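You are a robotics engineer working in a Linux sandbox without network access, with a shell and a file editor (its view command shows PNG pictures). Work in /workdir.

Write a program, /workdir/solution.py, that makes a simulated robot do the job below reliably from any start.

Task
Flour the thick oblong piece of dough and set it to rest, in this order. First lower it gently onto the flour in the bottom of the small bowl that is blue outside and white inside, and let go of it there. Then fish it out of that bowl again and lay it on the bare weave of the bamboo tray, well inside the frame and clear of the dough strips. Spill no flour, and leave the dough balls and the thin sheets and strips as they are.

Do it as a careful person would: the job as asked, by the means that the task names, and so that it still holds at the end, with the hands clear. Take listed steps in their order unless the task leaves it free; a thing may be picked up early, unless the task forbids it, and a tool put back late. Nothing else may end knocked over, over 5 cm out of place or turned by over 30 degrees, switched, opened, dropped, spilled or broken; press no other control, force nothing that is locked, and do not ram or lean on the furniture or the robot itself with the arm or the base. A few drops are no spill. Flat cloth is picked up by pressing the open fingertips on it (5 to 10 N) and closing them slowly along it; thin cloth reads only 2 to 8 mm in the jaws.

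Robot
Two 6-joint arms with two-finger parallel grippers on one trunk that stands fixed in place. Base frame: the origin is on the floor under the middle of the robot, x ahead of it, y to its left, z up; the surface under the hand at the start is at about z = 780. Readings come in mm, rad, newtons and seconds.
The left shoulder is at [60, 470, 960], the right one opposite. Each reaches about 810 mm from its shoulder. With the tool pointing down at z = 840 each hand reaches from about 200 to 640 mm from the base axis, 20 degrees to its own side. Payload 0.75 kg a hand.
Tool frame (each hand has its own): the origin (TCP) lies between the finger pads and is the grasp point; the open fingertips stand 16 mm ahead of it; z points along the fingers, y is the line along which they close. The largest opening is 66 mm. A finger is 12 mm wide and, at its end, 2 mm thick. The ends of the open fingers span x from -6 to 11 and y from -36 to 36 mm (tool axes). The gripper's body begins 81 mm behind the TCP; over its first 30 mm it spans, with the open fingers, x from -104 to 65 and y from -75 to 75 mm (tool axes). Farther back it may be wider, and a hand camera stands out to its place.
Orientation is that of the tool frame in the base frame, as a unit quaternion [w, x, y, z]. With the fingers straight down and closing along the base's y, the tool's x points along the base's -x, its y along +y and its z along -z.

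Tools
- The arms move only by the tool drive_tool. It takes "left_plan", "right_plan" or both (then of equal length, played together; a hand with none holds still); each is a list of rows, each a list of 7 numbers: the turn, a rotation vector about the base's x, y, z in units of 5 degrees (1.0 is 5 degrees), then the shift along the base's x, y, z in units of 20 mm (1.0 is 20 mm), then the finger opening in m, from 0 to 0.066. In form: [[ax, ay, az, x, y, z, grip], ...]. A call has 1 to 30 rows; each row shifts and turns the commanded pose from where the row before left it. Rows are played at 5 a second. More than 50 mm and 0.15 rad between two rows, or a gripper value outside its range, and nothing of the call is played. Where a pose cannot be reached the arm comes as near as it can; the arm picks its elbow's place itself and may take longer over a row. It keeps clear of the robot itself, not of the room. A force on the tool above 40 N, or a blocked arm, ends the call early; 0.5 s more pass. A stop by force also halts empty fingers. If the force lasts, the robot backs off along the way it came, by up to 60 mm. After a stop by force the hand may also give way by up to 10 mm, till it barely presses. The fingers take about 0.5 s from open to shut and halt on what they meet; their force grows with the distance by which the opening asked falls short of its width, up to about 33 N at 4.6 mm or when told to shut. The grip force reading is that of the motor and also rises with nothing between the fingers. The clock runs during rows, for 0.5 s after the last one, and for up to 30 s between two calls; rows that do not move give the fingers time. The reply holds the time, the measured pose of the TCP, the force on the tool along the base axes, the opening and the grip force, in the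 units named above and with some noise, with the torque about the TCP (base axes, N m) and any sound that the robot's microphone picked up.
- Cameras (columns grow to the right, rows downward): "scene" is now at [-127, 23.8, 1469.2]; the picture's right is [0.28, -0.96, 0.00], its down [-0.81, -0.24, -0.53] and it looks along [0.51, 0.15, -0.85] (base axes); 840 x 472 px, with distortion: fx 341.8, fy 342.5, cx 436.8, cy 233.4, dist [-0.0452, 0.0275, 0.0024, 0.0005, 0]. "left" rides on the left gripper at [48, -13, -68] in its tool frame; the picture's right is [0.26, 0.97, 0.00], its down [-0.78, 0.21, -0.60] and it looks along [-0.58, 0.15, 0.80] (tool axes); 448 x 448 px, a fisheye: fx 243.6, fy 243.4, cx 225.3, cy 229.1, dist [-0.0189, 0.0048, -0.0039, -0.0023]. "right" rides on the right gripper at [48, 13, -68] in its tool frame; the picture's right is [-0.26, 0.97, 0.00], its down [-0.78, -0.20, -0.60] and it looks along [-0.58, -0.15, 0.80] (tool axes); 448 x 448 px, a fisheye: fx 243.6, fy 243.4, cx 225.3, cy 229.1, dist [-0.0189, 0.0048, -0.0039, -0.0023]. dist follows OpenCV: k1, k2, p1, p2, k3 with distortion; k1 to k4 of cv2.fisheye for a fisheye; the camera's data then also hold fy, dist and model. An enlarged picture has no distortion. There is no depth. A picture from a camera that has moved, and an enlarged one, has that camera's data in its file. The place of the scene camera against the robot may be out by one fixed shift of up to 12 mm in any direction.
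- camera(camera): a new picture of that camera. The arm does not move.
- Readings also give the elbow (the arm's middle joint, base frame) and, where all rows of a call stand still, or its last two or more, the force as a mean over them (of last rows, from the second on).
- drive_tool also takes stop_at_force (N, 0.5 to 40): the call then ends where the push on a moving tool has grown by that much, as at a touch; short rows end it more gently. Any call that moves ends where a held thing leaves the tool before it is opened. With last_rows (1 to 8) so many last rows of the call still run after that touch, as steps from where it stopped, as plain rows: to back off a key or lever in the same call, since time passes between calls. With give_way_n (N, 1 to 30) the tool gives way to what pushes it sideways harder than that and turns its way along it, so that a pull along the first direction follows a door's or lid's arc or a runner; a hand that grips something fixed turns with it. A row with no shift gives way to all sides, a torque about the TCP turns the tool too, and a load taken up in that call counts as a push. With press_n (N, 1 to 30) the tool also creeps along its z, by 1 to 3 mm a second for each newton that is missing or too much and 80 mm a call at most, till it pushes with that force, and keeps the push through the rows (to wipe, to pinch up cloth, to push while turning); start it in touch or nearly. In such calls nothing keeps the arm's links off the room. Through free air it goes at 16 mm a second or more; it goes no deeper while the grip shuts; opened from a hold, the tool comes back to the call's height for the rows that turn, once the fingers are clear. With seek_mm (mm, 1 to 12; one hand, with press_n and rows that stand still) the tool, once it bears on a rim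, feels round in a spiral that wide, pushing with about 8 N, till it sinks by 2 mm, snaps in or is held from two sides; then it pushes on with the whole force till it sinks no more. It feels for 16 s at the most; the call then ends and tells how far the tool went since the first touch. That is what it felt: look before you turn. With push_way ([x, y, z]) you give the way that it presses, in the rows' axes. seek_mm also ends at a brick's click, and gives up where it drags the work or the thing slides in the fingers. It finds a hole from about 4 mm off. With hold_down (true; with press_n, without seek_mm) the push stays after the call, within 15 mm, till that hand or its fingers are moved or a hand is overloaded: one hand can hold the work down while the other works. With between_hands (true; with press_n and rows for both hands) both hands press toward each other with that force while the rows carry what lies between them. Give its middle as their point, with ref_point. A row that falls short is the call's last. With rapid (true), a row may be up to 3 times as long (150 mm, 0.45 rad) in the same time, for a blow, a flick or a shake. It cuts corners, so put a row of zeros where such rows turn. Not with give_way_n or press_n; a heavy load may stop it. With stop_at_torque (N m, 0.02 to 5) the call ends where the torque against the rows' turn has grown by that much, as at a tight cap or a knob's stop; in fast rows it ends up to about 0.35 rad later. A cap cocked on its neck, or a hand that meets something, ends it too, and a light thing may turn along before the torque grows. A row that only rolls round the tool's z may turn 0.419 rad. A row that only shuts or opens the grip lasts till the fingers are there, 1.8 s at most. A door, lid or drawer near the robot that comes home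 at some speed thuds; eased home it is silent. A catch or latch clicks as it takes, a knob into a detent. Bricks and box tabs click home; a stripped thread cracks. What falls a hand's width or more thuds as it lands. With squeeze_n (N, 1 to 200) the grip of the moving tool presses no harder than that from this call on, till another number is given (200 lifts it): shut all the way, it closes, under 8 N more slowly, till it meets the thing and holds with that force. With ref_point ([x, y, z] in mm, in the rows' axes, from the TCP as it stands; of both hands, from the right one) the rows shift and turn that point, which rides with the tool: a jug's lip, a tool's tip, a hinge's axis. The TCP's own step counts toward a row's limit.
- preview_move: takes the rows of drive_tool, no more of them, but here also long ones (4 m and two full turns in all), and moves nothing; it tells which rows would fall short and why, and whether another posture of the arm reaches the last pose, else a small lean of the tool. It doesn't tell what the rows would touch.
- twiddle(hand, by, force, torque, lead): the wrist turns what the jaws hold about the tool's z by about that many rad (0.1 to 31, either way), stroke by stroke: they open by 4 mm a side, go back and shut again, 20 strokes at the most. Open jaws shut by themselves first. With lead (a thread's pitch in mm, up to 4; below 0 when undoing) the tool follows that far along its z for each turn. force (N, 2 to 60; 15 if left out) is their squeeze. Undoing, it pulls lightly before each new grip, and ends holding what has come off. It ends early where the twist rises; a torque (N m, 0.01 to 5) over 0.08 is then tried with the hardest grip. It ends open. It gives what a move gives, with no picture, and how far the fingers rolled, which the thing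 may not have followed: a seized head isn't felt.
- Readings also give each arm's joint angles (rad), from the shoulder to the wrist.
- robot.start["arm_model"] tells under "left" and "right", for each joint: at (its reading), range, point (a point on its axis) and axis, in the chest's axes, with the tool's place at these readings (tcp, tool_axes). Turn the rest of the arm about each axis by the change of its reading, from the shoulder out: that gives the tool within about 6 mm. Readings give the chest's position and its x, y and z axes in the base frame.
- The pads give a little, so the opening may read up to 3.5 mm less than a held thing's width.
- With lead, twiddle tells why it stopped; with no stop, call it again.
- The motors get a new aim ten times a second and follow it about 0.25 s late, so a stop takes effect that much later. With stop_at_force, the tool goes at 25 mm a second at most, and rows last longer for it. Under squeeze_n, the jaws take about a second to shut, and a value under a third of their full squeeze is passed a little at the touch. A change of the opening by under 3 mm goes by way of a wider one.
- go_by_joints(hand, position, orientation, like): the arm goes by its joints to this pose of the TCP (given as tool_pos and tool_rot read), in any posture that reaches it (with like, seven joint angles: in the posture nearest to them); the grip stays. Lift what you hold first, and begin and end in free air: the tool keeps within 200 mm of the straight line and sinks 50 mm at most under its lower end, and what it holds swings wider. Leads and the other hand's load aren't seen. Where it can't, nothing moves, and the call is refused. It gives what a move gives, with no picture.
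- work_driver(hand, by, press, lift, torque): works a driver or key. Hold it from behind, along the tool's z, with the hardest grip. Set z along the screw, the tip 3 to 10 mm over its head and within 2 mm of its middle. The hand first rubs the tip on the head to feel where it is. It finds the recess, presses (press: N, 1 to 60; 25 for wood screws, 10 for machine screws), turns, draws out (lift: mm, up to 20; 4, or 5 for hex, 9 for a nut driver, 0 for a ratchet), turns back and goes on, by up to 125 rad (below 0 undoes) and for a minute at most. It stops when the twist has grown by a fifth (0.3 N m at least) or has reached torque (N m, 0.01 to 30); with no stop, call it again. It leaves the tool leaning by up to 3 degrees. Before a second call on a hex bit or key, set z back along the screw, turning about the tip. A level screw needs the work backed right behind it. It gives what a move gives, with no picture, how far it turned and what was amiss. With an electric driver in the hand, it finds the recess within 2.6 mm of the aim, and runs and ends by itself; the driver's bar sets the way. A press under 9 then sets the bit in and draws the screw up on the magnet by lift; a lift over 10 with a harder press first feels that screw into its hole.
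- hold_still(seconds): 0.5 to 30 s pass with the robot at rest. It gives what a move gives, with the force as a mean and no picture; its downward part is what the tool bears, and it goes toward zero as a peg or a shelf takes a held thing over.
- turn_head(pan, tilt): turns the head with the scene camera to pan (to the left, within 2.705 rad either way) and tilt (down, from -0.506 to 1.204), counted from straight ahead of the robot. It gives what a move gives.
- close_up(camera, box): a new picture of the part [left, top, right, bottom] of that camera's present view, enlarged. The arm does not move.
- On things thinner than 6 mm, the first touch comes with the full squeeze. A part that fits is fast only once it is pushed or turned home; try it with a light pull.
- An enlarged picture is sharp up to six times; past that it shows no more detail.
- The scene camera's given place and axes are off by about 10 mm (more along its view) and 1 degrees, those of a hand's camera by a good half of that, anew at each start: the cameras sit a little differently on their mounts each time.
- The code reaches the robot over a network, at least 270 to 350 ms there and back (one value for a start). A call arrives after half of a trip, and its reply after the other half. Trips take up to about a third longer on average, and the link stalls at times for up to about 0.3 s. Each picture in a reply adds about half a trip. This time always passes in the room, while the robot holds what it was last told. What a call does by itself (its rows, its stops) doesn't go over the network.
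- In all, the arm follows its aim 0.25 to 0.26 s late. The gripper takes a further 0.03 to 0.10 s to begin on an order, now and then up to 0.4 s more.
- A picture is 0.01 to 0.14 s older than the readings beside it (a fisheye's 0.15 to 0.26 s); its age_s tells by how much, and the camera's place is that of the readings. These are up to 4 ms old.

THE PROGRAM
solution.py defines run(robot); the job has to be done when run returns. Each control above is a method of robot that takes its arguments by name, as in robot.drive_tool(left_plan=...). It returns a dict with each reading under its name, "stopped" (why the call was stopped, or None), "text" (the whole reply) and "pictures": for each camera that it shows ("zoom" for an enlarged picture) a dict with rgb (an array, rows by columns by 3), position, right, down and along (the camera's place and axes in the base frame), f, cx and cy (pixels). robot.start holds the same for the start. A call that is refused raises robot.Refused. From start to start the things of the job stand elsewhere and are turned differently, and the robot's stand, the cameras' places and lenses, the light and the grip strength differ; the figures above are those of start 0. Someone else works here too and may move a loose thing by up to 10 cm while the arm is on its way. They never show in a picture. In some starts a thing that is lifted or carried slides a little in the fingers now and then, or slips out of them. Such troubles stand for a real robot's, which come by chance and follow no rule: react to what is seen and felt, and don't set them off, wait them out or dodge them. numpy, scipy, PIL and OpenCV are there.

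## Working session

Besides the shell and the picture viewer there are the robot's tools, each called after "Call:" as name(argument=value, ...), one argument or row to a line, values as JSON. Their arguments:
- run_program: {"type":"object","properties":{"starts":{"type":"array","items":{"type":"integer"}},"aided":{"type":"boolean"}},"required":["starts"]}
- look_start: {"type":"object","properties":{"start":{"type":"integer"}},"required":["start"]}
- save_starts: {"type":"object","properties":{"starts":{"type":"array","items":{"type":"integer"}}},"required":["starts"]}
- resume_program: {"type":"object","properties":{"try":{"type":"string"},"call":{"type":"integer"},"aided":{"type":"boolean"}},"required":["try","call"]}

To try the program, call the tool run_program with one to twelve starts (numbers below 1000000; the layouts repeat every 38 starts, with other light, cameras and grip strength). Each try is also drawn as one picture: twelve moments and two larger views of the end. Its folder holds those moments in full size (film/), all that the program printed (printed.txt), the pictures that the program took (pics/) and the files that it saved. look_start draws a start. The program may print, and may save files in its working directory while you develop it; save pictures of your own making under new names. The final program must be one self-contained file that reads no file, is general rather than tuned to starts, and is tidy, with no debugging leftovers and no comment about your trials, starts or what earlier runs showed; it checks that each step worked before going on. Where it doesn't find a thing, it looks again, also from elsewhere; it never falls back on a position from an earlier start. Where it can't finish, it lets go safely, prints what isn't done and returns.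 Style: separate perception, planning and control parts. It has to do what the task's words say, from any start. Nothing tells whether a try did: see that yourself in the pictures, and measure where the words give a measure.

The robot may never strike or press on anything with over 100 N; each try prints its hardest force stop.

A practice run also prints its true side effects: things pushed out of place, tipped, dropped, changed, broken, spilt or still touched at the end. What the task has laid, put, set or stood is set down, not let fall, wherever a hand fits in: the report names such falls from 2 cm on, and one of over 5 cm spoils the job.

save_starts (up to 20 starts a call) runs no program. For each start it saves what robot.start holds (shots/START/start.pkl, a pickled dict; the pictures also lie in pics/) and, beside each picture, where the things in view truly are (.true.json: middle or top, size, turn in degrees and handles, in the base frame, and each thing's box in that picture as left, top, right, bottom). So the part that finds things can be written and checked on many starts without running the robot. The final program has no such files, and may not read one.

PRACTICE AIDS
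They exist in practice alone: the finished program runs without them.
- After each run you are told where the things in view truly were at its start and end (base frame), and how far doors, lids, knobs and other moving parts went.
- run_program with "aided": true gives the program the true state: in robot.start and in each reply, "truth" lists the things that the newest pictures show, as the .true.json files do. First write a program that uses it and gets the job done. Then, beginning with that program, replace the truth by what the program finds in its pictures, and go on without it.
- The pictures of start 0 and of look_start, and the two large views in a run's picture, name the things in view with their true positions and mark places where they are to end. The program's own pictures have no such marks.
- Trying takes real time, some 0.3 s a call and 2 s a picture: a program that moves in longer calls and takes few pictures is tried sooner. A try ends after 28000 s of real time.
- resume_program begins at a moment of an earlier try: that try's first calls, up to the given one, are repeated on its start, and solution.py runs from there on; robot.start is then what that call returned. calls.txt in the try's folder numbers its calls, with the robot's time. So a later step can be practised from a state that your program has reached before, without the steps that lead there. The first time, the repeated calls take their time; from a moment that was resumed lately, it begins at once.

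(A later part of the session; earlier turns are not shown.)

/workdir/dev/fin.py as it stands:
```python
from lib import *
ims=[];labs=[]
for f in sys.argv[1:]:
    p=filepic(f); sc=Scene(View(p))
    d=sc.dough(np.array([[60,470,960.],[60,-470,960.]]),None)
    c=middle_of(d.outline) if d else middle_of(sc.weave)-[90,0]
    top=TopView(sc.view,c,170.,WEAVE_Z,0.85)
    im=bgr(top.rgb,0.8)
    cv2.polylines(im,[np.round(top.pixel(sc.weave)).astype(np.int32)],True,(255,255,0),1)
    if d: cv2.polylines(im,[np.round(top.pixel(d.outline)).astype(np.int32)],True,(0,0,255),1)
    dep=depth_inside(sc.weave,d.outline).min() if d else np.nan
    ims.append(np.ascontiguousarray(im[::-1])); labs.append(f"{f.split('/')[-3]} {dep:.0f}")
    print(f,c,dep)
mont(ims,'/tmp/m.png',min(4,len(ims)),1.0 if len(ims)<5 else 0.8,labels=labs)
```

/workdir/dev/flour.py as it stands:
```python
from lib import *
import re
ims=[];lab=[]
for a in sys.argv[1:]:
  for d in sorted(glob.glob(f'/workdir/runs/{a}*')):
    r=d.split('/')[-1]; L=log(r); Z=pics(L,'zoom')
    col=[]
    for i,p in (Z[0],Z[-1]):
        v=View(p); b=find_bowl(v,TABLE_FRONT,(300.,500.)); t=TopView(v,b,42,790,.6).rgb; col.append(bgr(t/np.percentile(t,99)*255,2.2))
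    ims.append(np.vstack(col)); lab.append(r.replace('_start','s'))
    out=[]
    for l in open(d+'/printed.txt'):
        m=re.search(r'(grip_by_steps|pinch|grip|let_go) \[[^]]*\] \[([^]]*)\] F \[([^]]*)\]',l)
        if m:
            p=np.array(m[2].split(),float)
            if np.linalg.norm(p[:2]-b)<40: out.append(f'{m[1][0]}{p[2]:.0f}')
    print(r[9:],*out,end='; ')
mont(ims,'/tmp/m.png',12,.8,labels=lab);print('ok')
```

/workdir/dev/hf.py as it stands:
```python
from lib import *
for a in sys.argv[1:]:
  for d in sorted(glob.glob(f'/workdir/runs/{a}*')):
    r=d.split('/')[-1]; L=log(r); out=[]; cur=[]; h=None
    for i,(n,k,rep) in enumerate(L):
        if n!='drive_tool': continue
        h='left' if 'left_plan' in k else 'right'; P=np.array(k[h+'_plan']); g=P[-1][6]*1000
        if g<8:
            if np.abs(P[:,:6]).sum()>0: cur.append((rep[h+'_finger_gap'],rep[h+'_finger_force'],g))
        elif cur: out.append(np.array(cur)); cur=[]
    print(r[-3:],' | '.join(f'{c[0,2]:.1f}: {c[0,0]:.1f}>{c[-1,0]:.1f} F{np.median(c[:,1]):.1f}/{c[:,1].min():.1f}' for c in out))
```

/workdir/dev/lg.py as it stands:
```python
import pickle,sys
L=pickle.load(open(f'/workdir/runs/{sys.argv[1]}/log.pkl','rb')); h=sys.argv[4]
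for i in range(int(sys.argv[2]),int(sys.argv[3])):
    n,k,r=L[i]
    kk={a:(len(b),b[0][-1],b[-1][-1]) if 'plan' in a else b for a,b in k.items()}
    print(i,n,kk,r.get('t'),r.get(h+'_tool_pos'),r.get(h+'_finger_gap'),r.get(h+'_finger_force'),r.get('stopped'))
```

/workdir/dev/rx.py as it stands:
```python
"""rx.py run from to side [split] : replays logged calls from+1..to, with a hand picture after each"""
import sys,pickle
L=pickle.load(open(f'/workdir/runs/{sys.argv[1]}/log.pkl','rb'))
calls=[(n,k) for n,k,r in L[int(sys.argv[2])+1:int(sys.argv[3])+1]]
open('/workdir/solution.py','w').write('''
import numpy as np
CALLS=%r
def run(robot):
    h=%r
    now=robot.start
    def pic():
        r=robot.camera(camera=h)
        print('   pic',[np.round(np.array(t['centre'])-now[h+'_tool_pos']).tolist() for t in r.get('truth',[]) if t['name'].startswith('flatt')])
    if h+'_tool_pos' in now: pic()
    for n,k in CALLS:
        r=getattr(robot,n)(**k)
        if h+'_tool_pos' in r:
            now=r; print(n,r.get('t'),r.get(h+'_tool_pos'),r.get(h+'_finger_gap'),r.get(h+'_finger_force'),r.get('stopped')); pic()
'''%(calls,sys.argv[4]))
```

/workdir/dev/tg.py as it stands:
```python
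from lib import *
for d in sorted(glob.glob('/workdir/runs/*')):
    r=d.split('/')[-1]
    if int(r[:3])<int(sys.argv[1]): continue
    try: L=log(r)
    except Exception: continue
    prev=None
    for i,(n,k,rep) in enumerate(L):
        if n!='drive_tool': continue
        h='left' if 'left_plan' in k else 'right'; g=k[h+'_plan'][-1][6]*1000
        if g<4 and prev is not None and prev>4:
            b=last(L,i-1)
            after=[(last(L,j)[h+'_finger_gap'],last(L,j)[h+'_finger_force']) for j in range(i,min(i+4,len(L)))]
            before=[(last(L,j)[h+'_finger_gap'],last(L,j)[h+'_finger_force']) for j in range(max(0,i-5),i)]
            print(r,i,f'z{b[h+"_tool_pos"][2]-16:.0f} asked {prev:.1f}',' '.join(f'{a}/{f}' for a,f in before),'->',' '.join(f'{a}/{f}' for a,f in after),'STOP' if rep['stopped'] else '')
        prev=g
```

Call:
run_program(
  starts=[307,308,309,310,311,312,313,314,315,316,317,318],
)

```text
start 307: the program ran to its end; ended at 231 s after 129 calls; force stops 0; side effects: none; picture: runs/116_start307/film.png
truly, at the start (base frame, mm): flattened dough piece middle [427.0, -215.0, 784.0]; cereal bowl middle [303.0, 143.0, 814.0], turned -30.0 degrees; bamboo tray middle [680.0, 440.0, 796.0], turned -95.0 degrees; floury dough bowl middle [608.0, 58.0, 827.0], turned -90.0 degrees; dough lump middle [616.0, 74.0, 827.0]
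truly, at the end (base frame, mm): flattened dough piece middle [629.0, 492.0, 796.0]; cereal bowl middle [303.0, 143.0, 814.0], turned -30.0 degrees; bamboo tray middle [680.0, 440.0, 796.0], turned -95.0 degrees; pasta machine crank middle [503.0, -495.0, 871.0], turned to -0.0 degrees (shut 0.0, open 360.0); left wide noodle roller middle [563.0, -600.0, 887.0], turned to 0.0 degrees (shut 0.0, open 360.0); right wide noodle roller middle [562.0, -617.0, 887.0], turned to 0.0 degrees (shut 0.0, open 360.0); left fine noodle roller middle [561.0, -635.0, 887.0], turned to 0.0 degrees (shut 0.0, open 360.0); plain roller middle [566.0, -548.0, 880.0], turned to -0.0 degrees (shut 0.0, open 360.0); right fine noodle roller middle [560.0, -652.0, 887.0], turned to 0.0 degrees (shut 0.0, open 360.0); thickness dial middle [668.0, -536.0, 880.0], turned to 45.0 degrees (shut 0.0, open 270.0)
truly, parts that move: pasta machine crank turns from 0 (shut) to 360 (open) degrees: -0 at the start, -0 to -0 on the way, -0 at the end; right wide noodle roller turns from 0 (shut) to 360 (open) degrees: 0 at the start, 0 to 0 on the way, 0 at the end; plain roller turns from 0 (shut) to 360 (open) degrees: -0 at the start, -0 to -0 on the way, -0 at the end; right fine noodle roller turns from 0 (shut) to 360 (open) degrees: 0 at the start, 0 to 0 on the way, 0 at the end; thickness dial turns from 0 (shut) to 270 (open) degrees: 45 at the start, 45 to 45 on the way, 45 at the end; left wide noodle roller turns from 0 (shut) to 360 (open) degrees: 0 at the start, 0 to 0 on the way, 0 at the end; left fine noodle roller turns from 0 (shut) to 360 (open) degrees: 0 at the start, 0 to 0 on the way, 0 at the end

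start 308: the program ran to its end; ended at 190 s after 103 calls; force stops 0; side effects: none; picture: runs/116_start308/film.png
truly, at the start (base frame, mm): flattened dough piece middle [427.0, -215.0, 784.0]; cereal bowl middle [373.0, 93.0, 814.0], turned 154.0 degrees; bamboo tray middle [730.0, 422.0, 796.0], turned -90.0 degrees; floury dough bowl middle [608.0, 58.0, 827.0], turned -90.0 degrees; dough lump middle [616.0, 74.0, 827.0]; purple spatula middle [522.0, -296.0, 784.0], turned -151.0 degrees
truly, at the end (base frame, mm): flattened dough piece middle [660.0, 454.0, 797.0]; cereal bowl middle [373.0, 93.0, 814.0], turned 154.0 degrees; bamboo tray middle [730.0, 422.0, 796.0], turned -90.0 degrees; pasta machine crank middle [503.0, -495.0, 871.0], turned to -0.0 degrees (shut 0.0, open 360.0); left wide noodle roller middle [563.0, -600.0, 887.0], turned to 0.0 degrees (shut 0.0, open 360.0); right wide noodle roller middle [562.0, -617.0, 887.0], turned to 0.0 degrees (shut 0.0, open 360.0); left fine noodle roller middle [561.0, -635.0, 887.0], turned to 0.0 degrees (shut 0.0, open 360.0); plain roller middle [566.0, -548.0, 880.0], turned to -0.0 degrees (shut 0.0, open 360.0); right fine noodle roller middle [560.0, -652.0, 887.0], turned to 0.0 degrees (shut 0.0, open 360.0); thickness dial middle [668.0, -536.0, 880.0], turned to 45.0 degrees (shut 0.0, open 270.0)
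truly, parts that move: pasta machine crank turns from 0 (shut) to 360 (open) degrees: -0 at the start, -0 to -0 on the way, -0 at the end; right wide noodle roller turns from 0 (shut) to 360 (open) degrees: 0 at the start, 0 to 0 on the way, 0 at the end; left fine noodle roller turns from 0 (shut) to 360 (open) degrees: 0 at the start, 0 to 0 on the way, 0 at the end; plain roller turns from 0 (shut) to 360 (open) degrees: -0 at the start, -0 to -0 on the way, -0 at the end; right fine noodle roller turns from 0 (shut) to 360 (open) degrees: 0 at the start, 0 to 0 on the way, 0 at the end; thickness dial turns from 0 (shut) to 270 (open) degrees: 45 at the start, 45 to 45 on the way, 45 at the end; left wide noodle roller turns from 0 (shut) to 360 (open) degrees: 0 at the start, 0 to 0 on the way, 0 at the end

start 309: the program ran to its end; ended at 252 s after 140 calls; force stops 0; side effects: none; picture: runs/116_start309/film.png
truly, at the start (base frame, mm): flattened dough piece middle [477.0, -215.0, 784.0]; cereal bowl middle [325.0, -41.0, 814.0], turned -148.0 degrees; bamboo tray middle [775.0, 445.0, 796.0], turned 93.0 degrees; floury dough bowl middle [658.0, 58.0, 827.0], turned -90.0 degrees; purple spatula middle [572.0, -296.0, 784.0], turned -151.0 degrees; dough lump middle [666.0, 74.0, 827.0]
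truly, at the end (base frame, mm): flattened dough piece middle [677.0, 360.0, 798.0]; cereal bowl middle [325.0, -41.0, 814.0], turned -148.0 degrees; bamboo tray middle [775.0, 445.0, 796.0], turned 93.0 degrees; pasta machine crank middle [553.0, -495.0, 871.0], turned to -0.0 degrees (shut 0.0, open 360.0); left wide noodle roller middle [613.0, -599.0, 887.0], turned to 0.0 degrees (shut 0.0, open 360.0); right wide noodle roller middle [612.0, -616.0, 887.0], turned to 0.0 degrees (shut 0.0, open 360.0); plain roller middle [616.0, -548.0, 880.0], turned to -0.0 degrees (shut 0.0, open 360.0); left fine noodle roller middle [611.0, -635.0, 887.0], turned to 0.0 degrees (shut 0.0, open 360.0); right fine noodle roller middle [610.0, -652.0, 887.0], turned to 0.0 degrees (shut 0.0, open 360.0); rested dough strip middle [632.0, 540.0, 790.0], its own corners [[707.0, 530.0, 790.0], [705.0, 556.0, 790.0], [557.0, 549.0, 790.0], [559.0, 523.0, 790.0]], 100% lying open; rested dough strip middle [641.0, 578.0, 790.0], its own corners [[724.0, 565.0, 790.0], [723.0, 594.0, 790.0], [557.0, 591.0, 790.0], [559.0, 562.0, 790.0]], 100% lying open
truly, parts that move: pasta machine crank turns from 0 (shut) to 360 (open) degrees: -0 at the start, -0 to -0 on the way, -0 at the end; right wide noodle roller turns from 0 (shut) to 360 (open) degrees: 0 at the start, 0 to 0 on the way, 0 at the end; plain roller turns from 0 (shut) to 360 (open) degrees: -0 at the start, -0 to -0 on the way, -0 at the end; left fine noodle roller turns from 0 (shut) to 360 (open) degrees: 0 at the start, 0 to 0 on the way, 0 at the end; right fine noodle roller turns from 0 (shut) to 360 (open) degrees: 0 at the start, 0 to 0 on the way, 0 at the end; thickness dial turns from 0 (shut) to 270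 (open) degrees: 45 at the start, 45 to 45 on the way, 45 at the end; left wide noodle roller turns from 0 (shut) to 360 (open) degrees: 0 at the start, 0 to 0 on the way, 0 at the end

start 310: the program ran to its end; ended at 235 s after 128 calls; force stops 0; side effects: none; picture: runs/116_start310/film.png
truly, at the start (base frame, mm): flattened dough piece middle [427.0, -215.0, 784.0]; cereal bowl middle [328.0, 155.0, 814.0], turned 115.0 degrees; bamboo tray middle [730.0, 422.0, 796.0], turned -90.0 degrees; floury dough bowl middle [608.0, 58.0, 827.0], turned -90.0 degrees; dough lump middle [616.0, 74.0, 827.0]; purple spatula middle [522.0, -296.0, 784.0], turned -151.0 degrees
truly, at the end (base frame, mm): flattened dough piece middle [662.0, 459.0, 797.0]; cereal bowl middle [328.0, 155.0, 814.0], turned 115.0 degrees; bamboo tray middle [730.0, 422.0, 796.0], turned -90.0 degrees; pasta machine crank middle [503.0, -495.0, 871.0], turned to -0.0 degrees (shut 0.0, open 360.0); left wide noodle roller middle [563.0, -600.0, 887.0], turned to 0.0 degrees (shut 0.0, open 360.0); right wide noodle roller middle [562.0, -617.0, 887.0], turned to 0.0 degrees (shut 0.0, open 360.0); plain roller middle [566.0, -548.0, 880.0], turned to -0.0 degrees (shut 0.0, open 360.0); left fine noodle roller middle [561.0, -635.0, 887.0], turned to 0.0 degrees (shut 0.0, open 360.0); right fine noodle roller middle [560.0, -652.0, 887.0], turned to 0.0 degrees (shut 0.0, open 360.0); thickness dial middle [668.0, -536.0, 880.0], turned to 45.0 degrees (shut 0.0, open 270.0)
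truly, parts that move: pasta machine crank turns from 0 (shut) to 360 (open) degrees: -0 at the start, -0 to -0 on the way, -0 at the end; right wide noodle roller turns from 0 (shut) to 360 (open) degrees: 0 at the start, 0 to 0 on the way, 0 at the end; plain roller turns from 0 (shut) to 360 (open) degrees: -0 at the start, -0 to -0 on the way, -0 at the end; right fine noodle roller turns from 0 (shut) to 360 (open) degrees: 0 at the start, 0 to 0 on the way, 0 at the end; thickness dial turns from 0 (shut) to 270 (open) degrees: 45 at the start, 45 to 45 on the way, 45 at the end; left wide noodle roller turns from 0 (shut) to 360 (open) degrees: 0 at the start, 0 to 0 on the way, 0 at the end; left fine noodle roller turns from 0 (shut) to 360 (open) degrees: 0 at the start, 0 to 0 on the way, 0 at the end

start 311: the program ran to its end; ended at 212 s after 109 calls; force stops 0; side effects: none; picture: runs/116_start311/film.png
truly, at the start (base frame, mm): flattened dough piece middle [427.0, -165.0, 784.0]; cereal bowl middle [304.0, 57.0, 814.0], turned -105.0 degrees; bamboo tray middle [730.0, 472.0, 796.0], turned -90.0 degrees; purple spatula middle [522.0, -246.0, 784.0], turned -151.0 degrees; dough lump middle [616.0, 124.0, 827.0]; floury dough bowl middle [608.0, 108.0, 827.0], turned -90.0 degrees; pasta machine crank middle [503.0, -445.0, 871.0], turned to -0.0 degrees (shut 0.0, open 360.0); dough sheet middle [676.0, -235.0, 782.0]
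truly, at the end (base frame, mm): flattened dough piece middle [673.0, 494.0, 797.0]; cereal bowl middle [304.0, 57.0, 814.0], turned -105.0 degrees; bamboo tray middle [730.0, 472.0, 796.0], turned -90.0 degrees; pasta machine crank middle [503.0, -445.0, 871.0], turned to -0.0 degrees (shut 0.0, open 360.0); right wide noodle roller middle [562.0, -567.0, 887.0], turned to 0.0 degrees (shut 0.0, open 360.0); left fine noodle roller middle [561.0, -585.0, 887.0], turned to 0.0 degrees (shut 0.0, open 360.0); left wide noodle roller middle [563.0, -550.0, 887.0], turned to 0.0 degrees (shut 0.0, open 360.0); right fine noodle roller middle [560.0, -602.0, 887.0], turned to 0.0 degrees (shut 0.0, open 360.0); plain roller middle [566.0, -498.0, 880.0], turned to -0.0 degrees (shut 0.0, open 360.0); thickness dial middle [668.0, -486.0, 880.0], turned to 45.0 degrees (shut 0.0, open 270.0)
truly, parts that move: pasta machine crank turns from 0 (shut) to 360 (open) degrees: -0 at the start, -0 to -0 on the way, -0 at the end; right wide noodle roller turns from 0 (shut) to 360 (open) degrees: 0 at the start, 0 to 0 on the way, 0 at the end; left fine noodle roller turns from 0 (shut) to 360 (open) degrees: 0 at the start, 0 to 0 on the way, 0 at the end; left wide noodle roller turns from 0 (shut) to 360 (open) degrees: 0 at the start, 0 to 0 on the way, 0 at the end; plain roller turns from 0 (shut) to 360 (open) degrees: -0 at the start, -0 to -0 on the way, -0 at the end; thickness dial turns from 0 (shut) to 270 (open) degrees: 45 at the start, 45 to 45 on the way, 45 at the end; right fine noodle roller turns from 0 (shut) to 360 (open) degrees: 0 at the start, 0 to 0 on the way, 0 at the end

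start 312: the program ran to its end; ended at 204 s after 107 calls; force stops 0; side effects: none; picture: runs/116_start312/film.png
truly, at the start (base frame, mm): flattened dough piece middle [477.0, -215.0, 784.0]; cereal bowl middle [326.0, 125.0, 814.0], turned -133.0 degrees; bamboo tray middle [780.0, 422.0, 796.0], turned -90.0 degrees
truly, at the end (base frame, mm): flattened dough piece middle [689.0, 487.0, 797.0]; cereal bowl middle [326.0, 125.0, 814.0], turned -133.0 degrees; bamboo tray middle [780.0, 422.0, 796.0], turned -90.0 degrees; pasta machine crank middle [553.0, -495.0, 871.0], turned to -0.0 degrees (shut 0.0, open 360.0); left wide noodle roller middle [613.0, -600.0, 887.0], turned to 0.0 degrees (shut 0.0, open 360.0); right wide noodle roller middle [612.0, -617.0, 887.0], turned to 0.0 degrees (shut 0.0, open 360.0); left fine noodle roller middle [611.0, -635.0, 887.0], turned to 0.0 degrees (shut 0.0, open 360.0); plain roller middle [616.0, -548.0, 880.0], turned to -0.0 degrees (shut 0.0, open 360.0); right fine noodle roller middle [610.0, -652.0, 887.0], turned to 0.0 degrees (shut 0.0, open 360.0)
truly, parts that move: pasta machine crank turns from 0 (shut) to 360 (open) degrees: -0 at the start, -0 to -0 on the way, -0 at the end; right wide noodle roller turns from 0 (shut) to 360 (open) degrees: 0 at the start, 0 to 0 on the way, 0 at the end; plain roller turns from 0 (shut) to 360 (open) degrees: -0 at the start, -0 to -0 on the way, -0 at the end; right fine noodle roller turns from 0 (shut) to 360 (open) degrees: 0 at the start, 0 to 0 on the way, 0 at the end; left wide noodle roller turns from 0 (shut) to 360 (open) degrees: 0 at the start, 0 to 0 on the way, 0 at the end; thickness dial turns from 0 (shut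) to 270 (open) degrees: 45 at the start, 45 to 45 on the way, 45 at the end; kitchen scale tare button slides from 0 (shut) to 2 (open) mm: -0 at the start, -0 to -0 on the way, -0 at the end; left fine noodle roller turns from 0 (shut) to 360 (open) degrees: 0 at the start, 0 to 0 on the way, 0 at the end

start 313: the program ran to its end; ended at 203 s after 104 calls; force stops 0; side effects: none; picture: runs/116_start313/film.png
truly, at the start (base frame, mm): flattened dough piece middle [427.0, -265.0, 784.0]; cereal bowl middle [322.0, 58.0, 814.0], turned -89.0 degrees; bamboo tray middle [730.0, 373.0, 796.0], turned -90.0 degrees; floury dough bowl middle [608.0, 8.0, 827.0], turned -90.0 degrees; dough lump middle [616.0, 24.0, 827.0]; purple spatula middle [522.0, -346.0, 784.0], turned -151.0 degrees
truly, at the end (base frame, mm): flattened dough piece middle [666.0, 408.0, 796.0]; cereal bowl middle [322.0, 58.0, 814.0], turned -89.0 degrees; bamboo tray middle [730.0, 373.0, 796.0], turned -90.0 degrees; pasta machine crank middle [503.0, -545.0, 871.0], turned to -0.0 degrees (shut 0.0, open 360.0); plain roller middle [566.0, -598.0, 880.0], turned to -0.0 degrees (shut 0.0, open 360.0); left wide noodle roller middle [563.0, -649.0, 887.0], turned to 0.0 degrees (shut 0.0, open 360.0); right wide noodle roller middle [562.0, -666.0, 887.0], turned to 0.0 degrees (shut 0.0, open 360.0); left fine noodle roller middle [561.0, -685.0, 887.0], turned to 0.0 degrees (shut 0.0, open 360.0); right fine noodle roller middle [560.0, -702.0, 887.0], turned to 0.0 degrees (shut 0.0, open 360.0); thickness dial middle [668.0, -586.0, 880.0], turned to 45.0 degrees (shut 0.0, open 270.0); purple spatula middle [522.0, -346.0, 784.0], turned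 -151.0 degrees
truly, parts that move: pasta machine crank turns from 0 (shut) to 360 (open) degrees: -0 at the start, -0 to -0 on the way, -0 at the end; plain roller turns from 0 (shut) to 360 (open) degrees: -0 at the start, -0 to -0 on the way, -0 at the end; right wide noodle roller turns from 0 (shut) to 360 (open) degrees: 0 at the start, 0 to 0 on the way, 0 at the end; thickness dial turns from 0 (shut) to 270 (open) degrees: 45 at the start, 45 to 45 on the way, 45 at the end; right fine noodle roller turns from 0 (shut) to 360 (open) degrees: 0 at the start, 0 to 0 on the way, 0 at the end; left wide noodle roller turns from 0 (shut) to 360 (open) degrees: 0 at the start, 0 to 0 on the way, 0 at the end; left fine noodle roller turns from 0 (shut) to 360 (open) degrees: 0 at the start, 0 to 0 on the way, 0 at the end

start 314: the program ran to its end; ended at 201 s after 102 calls; force stops 0; side effects: none; picture: runs/116_start314/film.png
truly, at the start (base frame, mm): flattened dough piece middle [427.0, -215.0, 784.0]; cereal bowl middle [350.0, -80.0, 814.0], turned -52.0 degrees; bamboo tray middle [730.0, 423.0, 796.0], turned -90.0 degrees; purple spatula middle [522.0, -296.0, 784.0], turned -151.0 degrees; floury dough bowl middle [608.0, 58.0, 827.0], turned -90.0 degrees; dough lump middle [616.0, 74.0, 827.0]; pasta machine crank middle [503.0, -495.0, 871.0], turned to -0.0 degrees (shut 0.0, open 360.0)
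truly, at the end (base frame, mm): flattened dough piece middle [666.0, 466.0, 798.0]; cereal bowl middle [350.0, -80.0, 814.0], turned -52.0 degrees; bamboo tray middle [730.0, 423.0, 796.0], turned -90.0 degrees; pasta machine crank middle [503.0, -495.0, 871.0], turned to -0.0 degrees (shut 0.0, open 360.0); left wide noodle roller middle [563.0, -599.0, 887.0], turned to 0.0 degrees (shut 0.0, open 360.0); right wide noodle roller middle [562.0, -616.0, 887.0], turned to 0.0 degrees (shut 0.0, open 360.0); left fine noodle roller middle [561.0, -635.0, 887.0], turned to 0.0 degrees (shut 0.0, open 360.0); plain roller middle [566.0, -548.0, 880.0], turned to -0.0 degrees (shut 0.0, open 360.0); right fine noodle roller middle [560.0, -652.0, 887.0], turned to 0.0 degrees (shut 0.0, open 360.0); thickness dial middle [668.0, -536.0, 880.0], turned to 45.0 degrees (shut 0.0, open 270.0)
truly, parts that move: pasta machine crank turns from 0 (shut) to 360 (open) degrees: -0 at the start, -0 to -0 on the way, -0 at the end; left wide noodle roller turns from 0 (shut) to 360 (open) degrees: 0 at the start, 0 to 0 on the way, 0 at the end; right wide noodle roller turns from 0 (shut) to 360 (open) degrees: 0 at the start, 0 to 0 on the way, 0 at the end; left fine noodle roller turns from 0 (shut) to 360 (open) degrees: 0 at the start, 0 to 0 on the way, 0 at the end; plain roller turns from 0 (shut) to 360 (open) degrees: -0 at the start, -0 to -0 on the way, -0 at the end; right fine noodle roller turns from 0 (shut) to 360 (open) degrees: 0 at the start, 0 to 0 on the way, 0 at the end; thickness dial turns from 0 (shut) to 270 (open) degrees: 45 at the start, 45 to 45 on the way, 45 at the end

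start 315: the program ran to its end; ended at 186 s after 100 calls; force stops 0; side effects: none; picture: runs/116_start315/film.png
truly, at the start (base frame, mm): flattened dough piece middle [427.0, -265.0, 784.0]; cereal bowl middle [324.0, 48.0, 814.0], turned -136.0 degrees; bamboo tray middle [743.0, 414.0, 796.0], turned 89.0 degrees; floury dough bowl middle [608.0, 8.0, 827.0], turned -90.0 degrees; purple spatula middle [522.0, -346.0, 784.0], turned -151.0 degrees; dough lump middle [616.0, 24.0, 827.0]
truly, at the end (base frame, mm): flattened dough piece middle [642.0, 360.0, 795.0]; cereal bowl middle [324.0, 48.0, 814.0], turned -136.0 degrees; bamboo tray middle [743.0, 414.0, 796.0], turned 89.0 degrees; pasta machine crank middle [503.0, -545.0, 871.0], turned to -0.0 degrees (shut 0.0, open 360.0); plain roller middle [566.0, -598.0, 880.0], turned to -0.0 degrees (shut 0.0, open 360.0); left wide noodle roller middle [563.0, -649.0, 887.0], turned to 0.0 degrees (shut 0.0, open 360.0); right wide noodle roller middle [562.0, -666.0, 887.0], turned to 0.0 degrees (shut 0.0, open 360.0); left fine noodle roller middle [561.0, -685.0, 887.0], turned to 0.0 degrees (shut 0.0, open 360.0); right fine noodle roller middle [560.0, -702.0, 887.0], turned to 0.0 degrees (shut 0.0, open 360.0); thickness dial middle [668.0, -586.0, 880.0], turned to 45.0 degrees (shut 0.0, open 270.0); rested dough strip middle [608.0, 519.0, 791.0], its own corners [[682.0, 504.0, 790.0], [682.0, 530.0, 790.0], [533.0, 534.0, 790.0], [533.0, 508.0, 790.0]], 100% lying open; purple spatula middle [522.0, -346.0, 784.0], turned -151.0 degrees; rested dough strip middle [619.0, 557.0, 791.0], its own corners [[702.0, 537.0, 791.0], [703.0, 566.0, 791.0], [537.0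, 576.0, 790.0], [536.0, 547.0, 791.0]], 100% lying open; rested dough strip middle [622.0, 481.0, 791.0], its own corners [[710.0, 465.0, 790.0], [710.0, 496.0, 791.0], [533.0, 496.0, 791.0], [534.0, 466.0, 791.0]], 100% lying open; rested dough strip middle [610.0, 443.0, 791.0], its own corners [[689.0, 426.0, 790.0], [689.0, 453.0, 791.0], [532.0, 460.0, 791.0], [531.0, 433.0, 791.0]], 100% lying open
truly, parts that move: pasta machine crank turns from 0 (shut) to 360 (open) degrees: -0 at the start, -0 to -0 on the way, -0 at the end; plain roller turns from 0 (shut) to 360 (open) degrees: -0 at the start, -0 to -0 on the way, -0 at the end; left wide noodle roller turns from 0 (shut) to 360 (open) degrees: 0 at the start, 0 to 0 on the way, 0 at the end; right wide noodle roller turns from 0 (shut) to 360 (open) degrees: 0 at the start, 0 to 0 on the way, 0 at the end; right fine noodle roller turns from 0 (shut) to 360 (open) degrees: 0 at the start, 0 to 0 on the way, 0 at the end; thickness dial turns from 0 (shut) to 270 (open) degrees: 45 at the start, 45 to 45 on the way, 45 at the end; left fine noodle roller turns from 0 (shut) to 360 (open) degrees: 0 at the start, 0 to 0 on the way, 0 at the end

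start 316: the program ran to its end; ended at 196 s after 106 calls; force stops 0; side effects: none; picture: runs/116_start316/film.png
truly, at the start (base frame, mm): flattened dough piece middle [477.0, -215.0, 784.0]; cereal bowl middle [365.0, 30.0, 814.0], turned -132.0 degrees; bamboo tray middle [740.0, 459.0, 796.0], turned 95.0 degrees; rested dough strip middle [605.0, 474.0, 791.0], its own corners [[685.0, 465.0, 790.0], [683.0, 492.0, 791.0], [525.0, 482.0, 791.0], [527.0, 455.0, 791.0]], 100% lying open; dough lump middle [666.0, 74.0, 827.0]; rested dough strip middle [612.0, 512.0, 791.0], its own corners [[702.0, 506.0, 790.0], [699.0, 536.0, 791.0], [523.0, 518.0, 791.0], [526.0, 488.0, 791.0]], 100% lying open; floury dough bowl middle [658.0, 58.0, 827.0], turned -90.0 degrees; rested dough strip middle [594.0, 549.0, 791.0], its own corners [[670.0, 542.0, 790.0], [667.0, 568.0, 790.0], [519.0, 556.0, 790.0], [521.0, 530.0, 790.0]], 100% lying open
truly, at the end (base frame, mm): flattened dough piece middle [637.0, 375.0, 798.0]; cereal bowl middle [365.0, 30.0, 814.0], turned -132.0 degrees; bamboo tray middle [740.0, 459.0, 796.0], turned 95.0 degrees; pasta machine crank middle [553.0, -495.0, 871.0], turned to -0.0 degrees (shut 0.0, open 360.0); left wide noodle roller middle [613.0, -600.0, 887.0], turned to 0.0 degrees (shut 0.0, open 360.0); right wide noodle roller middle [612.0, -617.0, 887.0], turned to 0.0 degrees (shut 0.0, open 360.0); left fine noodle roller middle [611.0, -635.0, 887.0], turned to 0.0 degrees (shut 0.0, open 360.0); plain roller middle [616.0, -548.0, 880.0], turned to -0.0 degrees (shut 0.0, open 360.0); right fine noodle roller middle [610.0, -652.0, 887.0], turned to 0.0 degrees (shut 0.0, open 360.0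); rested dough strip middle [594.0, 549.0, 791.0], its own corners [[670.0, 542.0, 790.0], [667.0, 568.0, 790.0], [519.0, 556.0, 790.0], [521.0, 530.0, 790.0]], 100% lying open; rested dough strip middle [602.0, 588.0, 791.0], its own corners [[686.0, 577.0, 791.0], [684.0, 606.0, 791.0], [518.0, 598.0, 790.0], [520.0, 569.0, 791.0]], 100% lying open; rested dough strip middle [612.0, 512.0, 791.0], its own corners [[702.0, 506.0, 790.0], [699.0, 536.0, 791.0], [523.0, 518.0, 791.0], [526.0, 488.0, 791.0]], 100% lying open; rested dough strip middle [605.0, 474.0, 791.0], its own corners [[685.0, 465.0, 790.0], [683.0, 492.0, 791.0], [525.0, 482.0, 791.0], [527.0, 455.0, 791.0]], 100% lying open
truly, parts that move: pasta machine crank turns from 0 (shut) to 360 (open) degrees: -0 at the start, -0 to -0 on the way, -0 at the end; plain roller turns from 0 (shut) to 360 (open) degrees: -0 at the start, -0 to -0 on the way, -0 at the end; left wide noodle roller turns from 0 (shut) to 360 (open) degrees: 0 at the start, 0 to 0 on the way, 0 at the end; right wide noodle roller turns from 0 (shut) to 360 (open) degrees: 0 at the start, 0 to 0 on the way, 0 at the end; left fine noodle roller turns from 0 (shut) to 360 (open) degrees: 0 at the start, 0 to 0 on the way, 0 at the end; right fine noodle roller turns from 0 (shut) to 360 (open) degrees: 0 at the start, 0 to 0 on the way, 0 at the end; thickness dial turns from 0 (shut) to 270 (open) degrees: 45 at the start, 45 to 45 on the way, 45 at the end

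start 317: the program ran to its end; ended at 201 s after 111 calls; force stops 0; side effects: none; picture: runs/116_start317/film.png
truly, at the start (base frame, mm): flattened dough piece middle [477.0, -265.0, 784.0]; cereal bowl middle [412.0, -47.0, 814.0], turned 131.0 degrees; bamboo tray middle [780.0, 373.0, 796.0], turned -90.0 degrees; floury dough bowl middle [658.0, 8.0, 827.0], turned -90.0 degrees; dough lump middle [666.0, 24.0, 827.0]
truly, at the end (base frame, mm): flattened dough piece middle [679.0, 431.0, 798.0]; cereal bowl middle [412.0, -47.0, 814.0], turned 131.0 degrees; bamboo tray middle [780.0, 373.0, 796.0], turned -90.0 degrees; pasta machine crank middle [553.0, -545.0, 871.0], turned to -0.0 degrees (shut 0.0, open 360.0); plain roller middle [616.0, -598.0, 880.0], turned to -0.0 degrees (shut 0.0, open 360.0); left wide noodle roller middle [613.0, -649.0, 887.0], turned to 0.0 degrees (shut 0.0, open 360.0); right wide noodle roller middle [612.0, -666.0, 887.0], turned to 0.0 degrees (shut 0.0, open 360.0); left fine noodle roller middle [611.0, -685.0, 887.0], turned to 0.0 degrees (shut 0.0, open 360.0); right fine noodle roller middle [610.0, -702.0, 887.0], turned to 0.0 degrees (shut 0.0, open 360.0)
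truly, parts that move: pasta machine crank turns from 0 (shut) to 360 (open) degrees: -0 at the start, -0 to -0 on the way, -0 at the end; plain roller turns from 0 (shut) to 360 (open) degrees: -0 at the start, -0 to -0 on the way, -0 at the end; right wide noodle roller turns from 0 (shut) to 360 (open) degrees: 0 at the start, 0 to 0 on the way, 0 at the end; right fine noodle roller turns from 0 (shut) to 360 (open) degrees: 0 at the start, 0 to 0 on the way, 0 at the end; left wide noodle roller turns from 0 (shut) to 360 (open) degrees: 0 at the start, 0 to 0 on the way, 0 at the end; left fine noodle roller turns from 0 (shut) to 360 (open) degrees: 0 at the start, 0 to 0 on the way, 0 at the end; thickness dial turns from 0 (shut) to 270 (open) degrees: 45 at the start, 45 to 45 on the way, 45 at the end

start 318: the program ran to its end; ended at 203 s after 102 calls; force stops 0; side effects: none; picture: runs/116_start318/film.png
truly, at the start (base frame, mm): flattened dough piece middle [427.0, -265.0, 784.0]; cereal bowl middle [361.0, -108.0, 814.0], turned 54.0 degrees; bamboo tray middle [730.0, 373.0, 796.0], turned -90.0 degrees; floury dough bowl middle [608.0, 8.0, 827.0], turned -90.0 degrees; dough lump middle [616.0, 24.0, 827.0]
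truly, at the end (base frame, mm): flattened dough piece middle [658.0, 420.0, 800.0]; cereal bowl middle [361.0, -108.0, 814.0], turned 54.0 degrees; bamboo tray middle [730.0, 373.0, 796.0], turned -90.0 degrees; pasta machine crank middle [503.0, -545.0, 871.0], turned to -0.0 degrees (shut 0.0, open 360.0); plain roller middle [566.0, -598.0, 880.0], turned to -0.0 degrees (shut 0.0, open 360.0); left wide noodle roller middle [563.0, -649.0, 887.0], turned to 0.0 degrees (shut 0.0, open 360.0); right wide noodle roller middle [562.0, -666.0, 887.0], turned to 0.0 degrees (shut 0.0, open 360.0); left fine noodle roller middle [561.0, -685.0, 887.0], turned to 0.0 degrees (shut 0.0, open 360.0); right fine noodle roller middle [560.0, -702.0, 887.0], turned to 0.0 degrees (shut 0.0, open 360.0); thickness dial middle [668.0, -586.0, 880.0], turned to 45.0 degrees (shut 0.0, open 270.0); purple spatula middle [522.0, -346.0, 784.0], turned -151.0 degrees
truly, parts that move: pasta machine crank turns from 0 (shut) to 360 (open) degrees: -0 at the start, -0 to -0 on the way, -0 at the end; plain roller turns from 0 (shut) to 360 (open) degrees: -0 at the start, -0 to -0 on the way, -0 at the end; right wide noodle roller turns from 0 (shut) to 360 (open) degrees: 0 at the start, 0 to 0 on the way, 0 at the end; left wide noodle roller turns from 0 (shut) to 360 (open) degrees: 0 at the start, 0 to 0 on the way, 0 at the end; right fine noodle roller turns from 0 (shut) to 360 (open) degrees: 0 at the start, 0 to 0 on the way, 0 at the end; thickness dial turns from 0 (shut) to 270 (open) degrees: 45 at the start, 45 to 45 on the way, 45 at the end; left fine noodle roller turns from 0 (shut) to 360 (open) degrees: 0 at the start, 0 to 0 on the way, 0 at the end
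```

```bash
cd /workdir/dev; cp -r ../src /tmp/src_116; grep -H "Looking again\|Not done" ../runs/116_*/printed.txt; grep -l "^Done" ../runs/116_*/printed.txt | wc -l; python hf.py 116; python tg.py 116; python flour.py 116; python fin.py $(for d in ../runs/116_*; do ls $d/pics/*_zoom.png | tail -1; done) | awk '{printf "%d ", $NF}'; grep -B8 -A8 "Looking again" ../runs/116_*/printed.txt | cut -d/ -f3- | cut -c1-190
```

```text
../runs/116_start309/printed.txt:Looking again, since the left hand has lost the dough.
12
307 7.0: 13.0>12.9 F1.3/0.7 | 3.0: 5.0>5.0 F3.8/3.4 | 4.5: 4.5>4.5 F2.7/2.3
308 7.0: 12.2>11.7 F1.3/0.8 | 4.5: 4.7>4.7 F1.9/1.5
309 7.0: 14.8>14.8 F1.1/0.8 | 4.5: 5.7>4.1 F1.6/0.1 | 4.5: 5.9>4.9 F2.7/1.9
310 7.0: 8.0>8.3 F2.4/2.1 | 7.0: 7.9>7.9 F1.6/0.6 | 4.5: 4.7>4.7 F2.6/2.0
311 7.0: 7.6>7.5 F2.4/1.9 | 4.5: 4.4>4.4 F2.7/2.1
312 7.0: 7.4>6.9 F3.0/2.6 | 4.5: 5.0>5.0 F2.0/1.3
313 7.0: 12.4>12.4 F1.2/0.8 | 4.5: 5.2>5.2 F3.1/2.9
314 7.0: 7.5>7.5 F1.9/1.3 | 4.5: 4.6>4.6 F3.0/2.8
315 7.0: 12.0>12.0 F1.5/1.0 | 4.5: 4.9>4.8 F2.0/1.6
316 7.0: 7.5>7.3 F2.2/1.7 | 4.5: 4.7>4.8 F1.6/1.4
317 7.0: 7.1>7.1 F2.5/2.2 | 4.5: 4.9>4.9 F1.3/1.1
318 7.0: 10.9>7.0 F1.5/1.3 | 4.5: 4.5>4.6 F2.2/1.8
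116_start307 76 z782 asked 7.0 43.1/0.1 43.1/0.0 10.5/0.1 6.6/0.1 6.6/0.1 -> 5.0/3.6 5.0/3.7 5.0/3.9 5.0/3.7 
307 l804 p802; 308 l802 p802; 309 l800 p803; 310 l801 p803; 311 l800 p803; 312 l802 p802; 313 l798 p801; 314 l802 p800; 315 l801 p802; 316 l799 p800; 317 l800 p799; 318 l804 p797; ok
67 79 45 76 62 64 73 81 26 44 58 85 116_start309/printed.txt-   STOP stopped in row 1 (left hand): the held thing left the tool; the commanded pose is now the 
116_start309/printed.txt-[94] t170 pinch [] [319.3 -40.7 802.8] F [-5.  8. -1.] gap 5.7 2.6
116_start309/printed.txt-[95] t173 l [319.1 -40.1 836.6] err [-0.3  0.6 -8.4] rot [0.8 0.4 0.2] hd 90 lean 1 F [ 0. -1. -9.] gap 5.7 2.3
116_start309/printed.txt-[96] t174 l [320.  -41.7 876.4] err [ 0.9 -1.5  2.4] rot [-0.1 -0.1 -0. ] hd 90 lean 1 F [ 0. -1. -9.] gap 5.6 1.6
116_start309/printed.txt-    yaw_for 170
116_start309/printed.txt-    detour [413.5 325.6]
116_start309/printed.txt-   STOP stopped in row 9 (left hand): the held thing left the tool; the commanded pose is now the 
116_start309/printed.txt-[99] t180 l [356.6 108.2 886.4] err [ -57.  -217.4   12.4] rot [  0.9  -1.1 -39.9] hd 118 lean 1 F [-10.  12.  -1.] gap 4.1 0.4
116_start309/printed.txt:Looking again, since the left hand has lost the dough.
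116_start309/printed.txt-[100] t182 let_go [38.] [356.7 107.1 886. ] F [-5.  6. -0.] gap 37.5 0.1
116_start309/printed.txt-[101] t184 l [355.3 108.  901. ] err [-1.4  1.  -7. ] rot [0.6 0.7 0. ] hd 118 lean 1 F [-1. -0. -9.] gap 37.5 0.1
116_start309/printed.txt-[102] t187 l [ 301.6  557.4 1047.6] err [ 1.8 -2.4  7.5] rot [ 0.3 -0.5 -0.3] hd 180 lean 1 F [-10.  -4.  -9.] gap 37.5 0.1
116_start309/printed.txt-[103] pic ['zoom']
116_start309/printed.txt-    site_at Site(place=array([357. ,  97.1]), z=780.0, in_bowl=False, crease=None)
116_start309/printed.txt-    plan_grasp [358.9 102.8] yaw 80 w 32.6 mid [357.   97.1] area 4098
116_start309/printed.txt-    tray_site Site(place=array([659.6, 341.1]), z=789.0, in_bowl=False, crease=None)
116_start309/printed.txt-[104] t192 l [658.2 342.2 903.5] err [ -1.4   1.1 -20.5] rot [ 0.2 -4.8  0.3] hd 168 lean 11 F [-8.  2.  2.] gap 66.1 0.0
```

```bash
cd /workdir/dev; python lg.py 116_start309 84 100 left | cut -c1-170; python rx.py 116_start309 94 98 left
```

```text
84 drive_tool {'left_plan': (5, 0.038, 0.038)} 155.8 [319.9, -38.8, 851.2] 37.9 0.1 None
85 drive_tool {'left_plan': (4, 0.038, 0.038)} 157.4 [321.7, -41.5, 832.2] 37.9 0.2 None
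86 drive_tool {'left_plan': (2, 0.038, 0.038)} 158.6 [321.6, -41.7, 829.1] 37.9 0.0 None
87 drive_tool {'left_plan': (2, 0.038, 0.038)} 159.8 [321.0, -41.7, 823.5] 37.9 0.0 None
88 drive_tool {'left_plan': (1, 0.038, 0.038)} 160.9 [320.5, -41.0, 819.8] 37.9 0.2 None
89 drive_tool {'left_plan': (6, 0.0343, 0.0158), 'squeeze_n': 200.0} 163.6 [320.1, -40.5, 817.6] 15.4 0.6 None
90 drive_tool {'left_plan': (1, 0.012199999999999999, 0.012199999999999999), 'squeeze_n': 200.0} 165.4 [319.9, -39.7, 817.4] 12.5 0.8 None
91 drive_tool {'left_plan': (1, 0.0086, 0.0086), 'squeeze_n': 200.0} 166.8 [319.8, -39.8, 817.3] 8.2 2.5 None
92 drive_tool {'left_plan': (1, 0.0045, 0.0045), 'squeeze_n': 4.0} 168.2 [319.0, -40.1, 817.3] 5.8 2.4 stopped in row 1 (left hand): the held thing left the tool; the com
93 hold_still {'seconds': 0.5} 169.4 [319.1, -40.2, 817.4] 5.7 2.7 None
94 drive_tool {'left_plan': (1, 0.0045, 0.0045), 'squeeze_n': 4.0} 170.5 [319.2, -40.2, 817.5] 5.7 2.6 None
95 drive_tool {'left_plan': (7, 0.0045, 0.0045)} 172.7 [319.0, -39.8, 851.3] 5.7 2.3 None
96 drive_tool {'left_plan': (4, 0.0045, 0.0045)} 174.4 [319.9, -41.3, 891.1] 5.6 1.6 None
97 drive_tool {'left_plan': (16, 0.0045, 0.0045)} 177.1 [355.9, 110.1, 901.0] 4.1 0.1 stopped in row 9 (left hand): the held thing left the tool; the commanded pose is no
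98 hold_still {'seconds': 0.5} 178.4 [355.8, 108.8, 901.0] 4.1 0.4 None
99 hold_still {'seconds': 0.5} 179.7 [355.9, 108.6, 901.1] 4.1 0.4 None
```

Call:
resume_program(
  try="116_start309",
  call=94,
  aided=true,
)

```text
start 309: the program ran to its end; ended at 180 s after 9 calls; force stops 0; side effects: dough piece is still touched; picture: runs/117_start309/film.png
truly, at the start (base frame, mm): flattened dough piece middle [477.0, -215.0, 784.0]; cereal bowl middle [325.0, -41.0, 814.0], turned -148.0 degrees; bamboo tray middle [775.0, 445.0, 796.0], turned 93.0 degrees; floury dough bowl middle [658.0, 58.0, 827.0], turned -90.0 degrees; purple spatula middle [572.0, -296.0, 784.0], turned -151.0 degrees; dough lump middle [666.0, 74.0, 827.0]
truly, at the end (base frame, mm): flattened dough piece middle [345.0, 40.0, 864.0]; cereal bowl middle [325.0, -41.0, 814.0], turned -148.0 degrees; bamboo tray middle [775.0, 445.0, 796.0], turned 93.0 degrees; pasta machine crank middle [553.0, -495.0, 871.0], turned to -0.0 degrees (shut 0.0, open 360.0); floury dough bowl middle [658.0, 58.0, 827.0], turned -90.0 degrees; dough lump middle [666.0, 74.0, 827.0]; left wide noodle roller middle [613.0, -599.0, 887.0], turned to 0.0 degrees (shut 0.0, open 360.0); right wide noodle roller middle [612.0, -616.0, 887.0], turned to 0.0 degrees (shut 0.0, open 360.0); plain roller middle [616.0, -548.0, 880.0], turned to -0.0 degrees (shut 0.0, open 360.0); left fine noodle roller middle [611.0, -635.0, 887.0], turned to 0.0 degrees (shut 0.0, open 360.0); right fine noodle roller middle [610.0, -652.0, 887.0], turned to 0.0 degrees (shut 0.0, open 360.0); purple spatula middle [572.0, -296.0, 784.0], turned -151.0 degrees
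truly, parts that move: pasta machine crank turns from 0 (shut) to 360 (open) degrees: -0 at the start, -0 to -0 on the way, -0 at the end; right wide noodle roller turns from 0 (shut) to 360 (open) degrees: 0 at the start, 0 to 0 on the way, 0 at the end; plain roller turns from 0 (shut) to 360 (open) degrees: -0 at the start, -0 to -0 on the way, -0 at the end; left fine noodle roller turns from 0 (shut) to 360 (open) degrees: 0 at the start, 0 to 0 on the way, 0 at the end; right fine noodle roller turns from 0 (shut) to 360 (open) degrees: 0 at the start, 0 to 0 on the way, 0 at the end; left wide noodle roller turns from 0 (shut) to 360 (open) degrees: 0 at the start, 0 to 0 on the way, 0 at the end
   pic [[3.0, -2.0, -18.0]]
drive_tool 173.2 [318.7, -39.4, 851.7] 5.3 2.2 None
   pic [[3.0, -1.0, -23.0]]
drive_tool 175.3 [319.7, -41.2, 890.4] 5.2 2.3 None
   pic [[2.0, 0.0, -23.0]]
drive_tool 177.7 [340.6, 41.3, 898.4] 4.0 0.8 stopped in row 6 (left hand): the held thing left the tool; the commanded pose is now the measured one
   pic [[4.0, -0.0, -34.0]]
hold_still 179.4 [339.8, 39.7, 898.2] 4.0 0.9 None
   pic [[4.0, 0.0, -34.0]]
```

```bash
cd /workdir; ls; ls src dev; wc -l src/*; cat dev/build.sh; diff -r src /tmp/src_116 && echo same
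```

```text
dev
pics
runs
shots
solution.py
src
start0
dev:
aim.py
allp.py
arm0.py
bp.py
build.sh
cams.py
cr.py
e1.py
e2.py
e3.py
e4.py
ed.py
fc.py
fin.py
flour.py
fm.py
fr.py
fs.py
fs2.py
geo.py
gf.py
gp.py
gq.py
hf.py
hx.py
hz.py
jx.py
kin.py
lg.py
lg.sh
lib.py
list.py
lz.sh
mkf.py
mkpairs.py
mkrep.py
mkx.py
mky.py
mock.py
mont.py
mt.py
o1.py
pre.py
probe.py
px.py
rep.sh
rp.py
rx.py
sh.py
sl.sh
sq.py
t1.py
t10.py
t11.py
t12.py
t13.py
t14.py
t15.py
t16.py
t17.py
t18.py
t19.py
t2.py
t20.py
t21.py
t3.py
t4.py
t5.py
t6.py
t7.py
t8.py
t9.py
t_.py
tg.py
tops.py
wrap.py
x1.py
x10.py
x11.py
x12.py
x13.py
x2.py
x3.py
x4.py
x5.py
x6.py
x7.py
x8.py
x9.py
x_base.py
xh.py
y_base.py
zf.py
zs.py

src:
a_head.py
b_cam.py
c_bowl.py
d_dough.py
e_scene.py
f_plan.py
g_arm.py
h_skills.py
i_job.py
  141 src/a_head.py
  196 src/b_cam.py
   98 src/c_bowl.py
  142 src/d_dough.py
   27 src/e_scene.py
  131 src/f_plan.py
  288 src/g_arm.py
  209 src/h_skills.py
  137 src/i_job.py
 1369 total
#!/bin/bash
cd /workdir
if [ "$1" = final ]; then cat src/*.py > solution.py; else cat src/*.py dev/wrap.py > solution.py; fi
python -c "import ast;ast.parse(open('/workdir/solution.py').read())" && wc -l solution.py
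same
```

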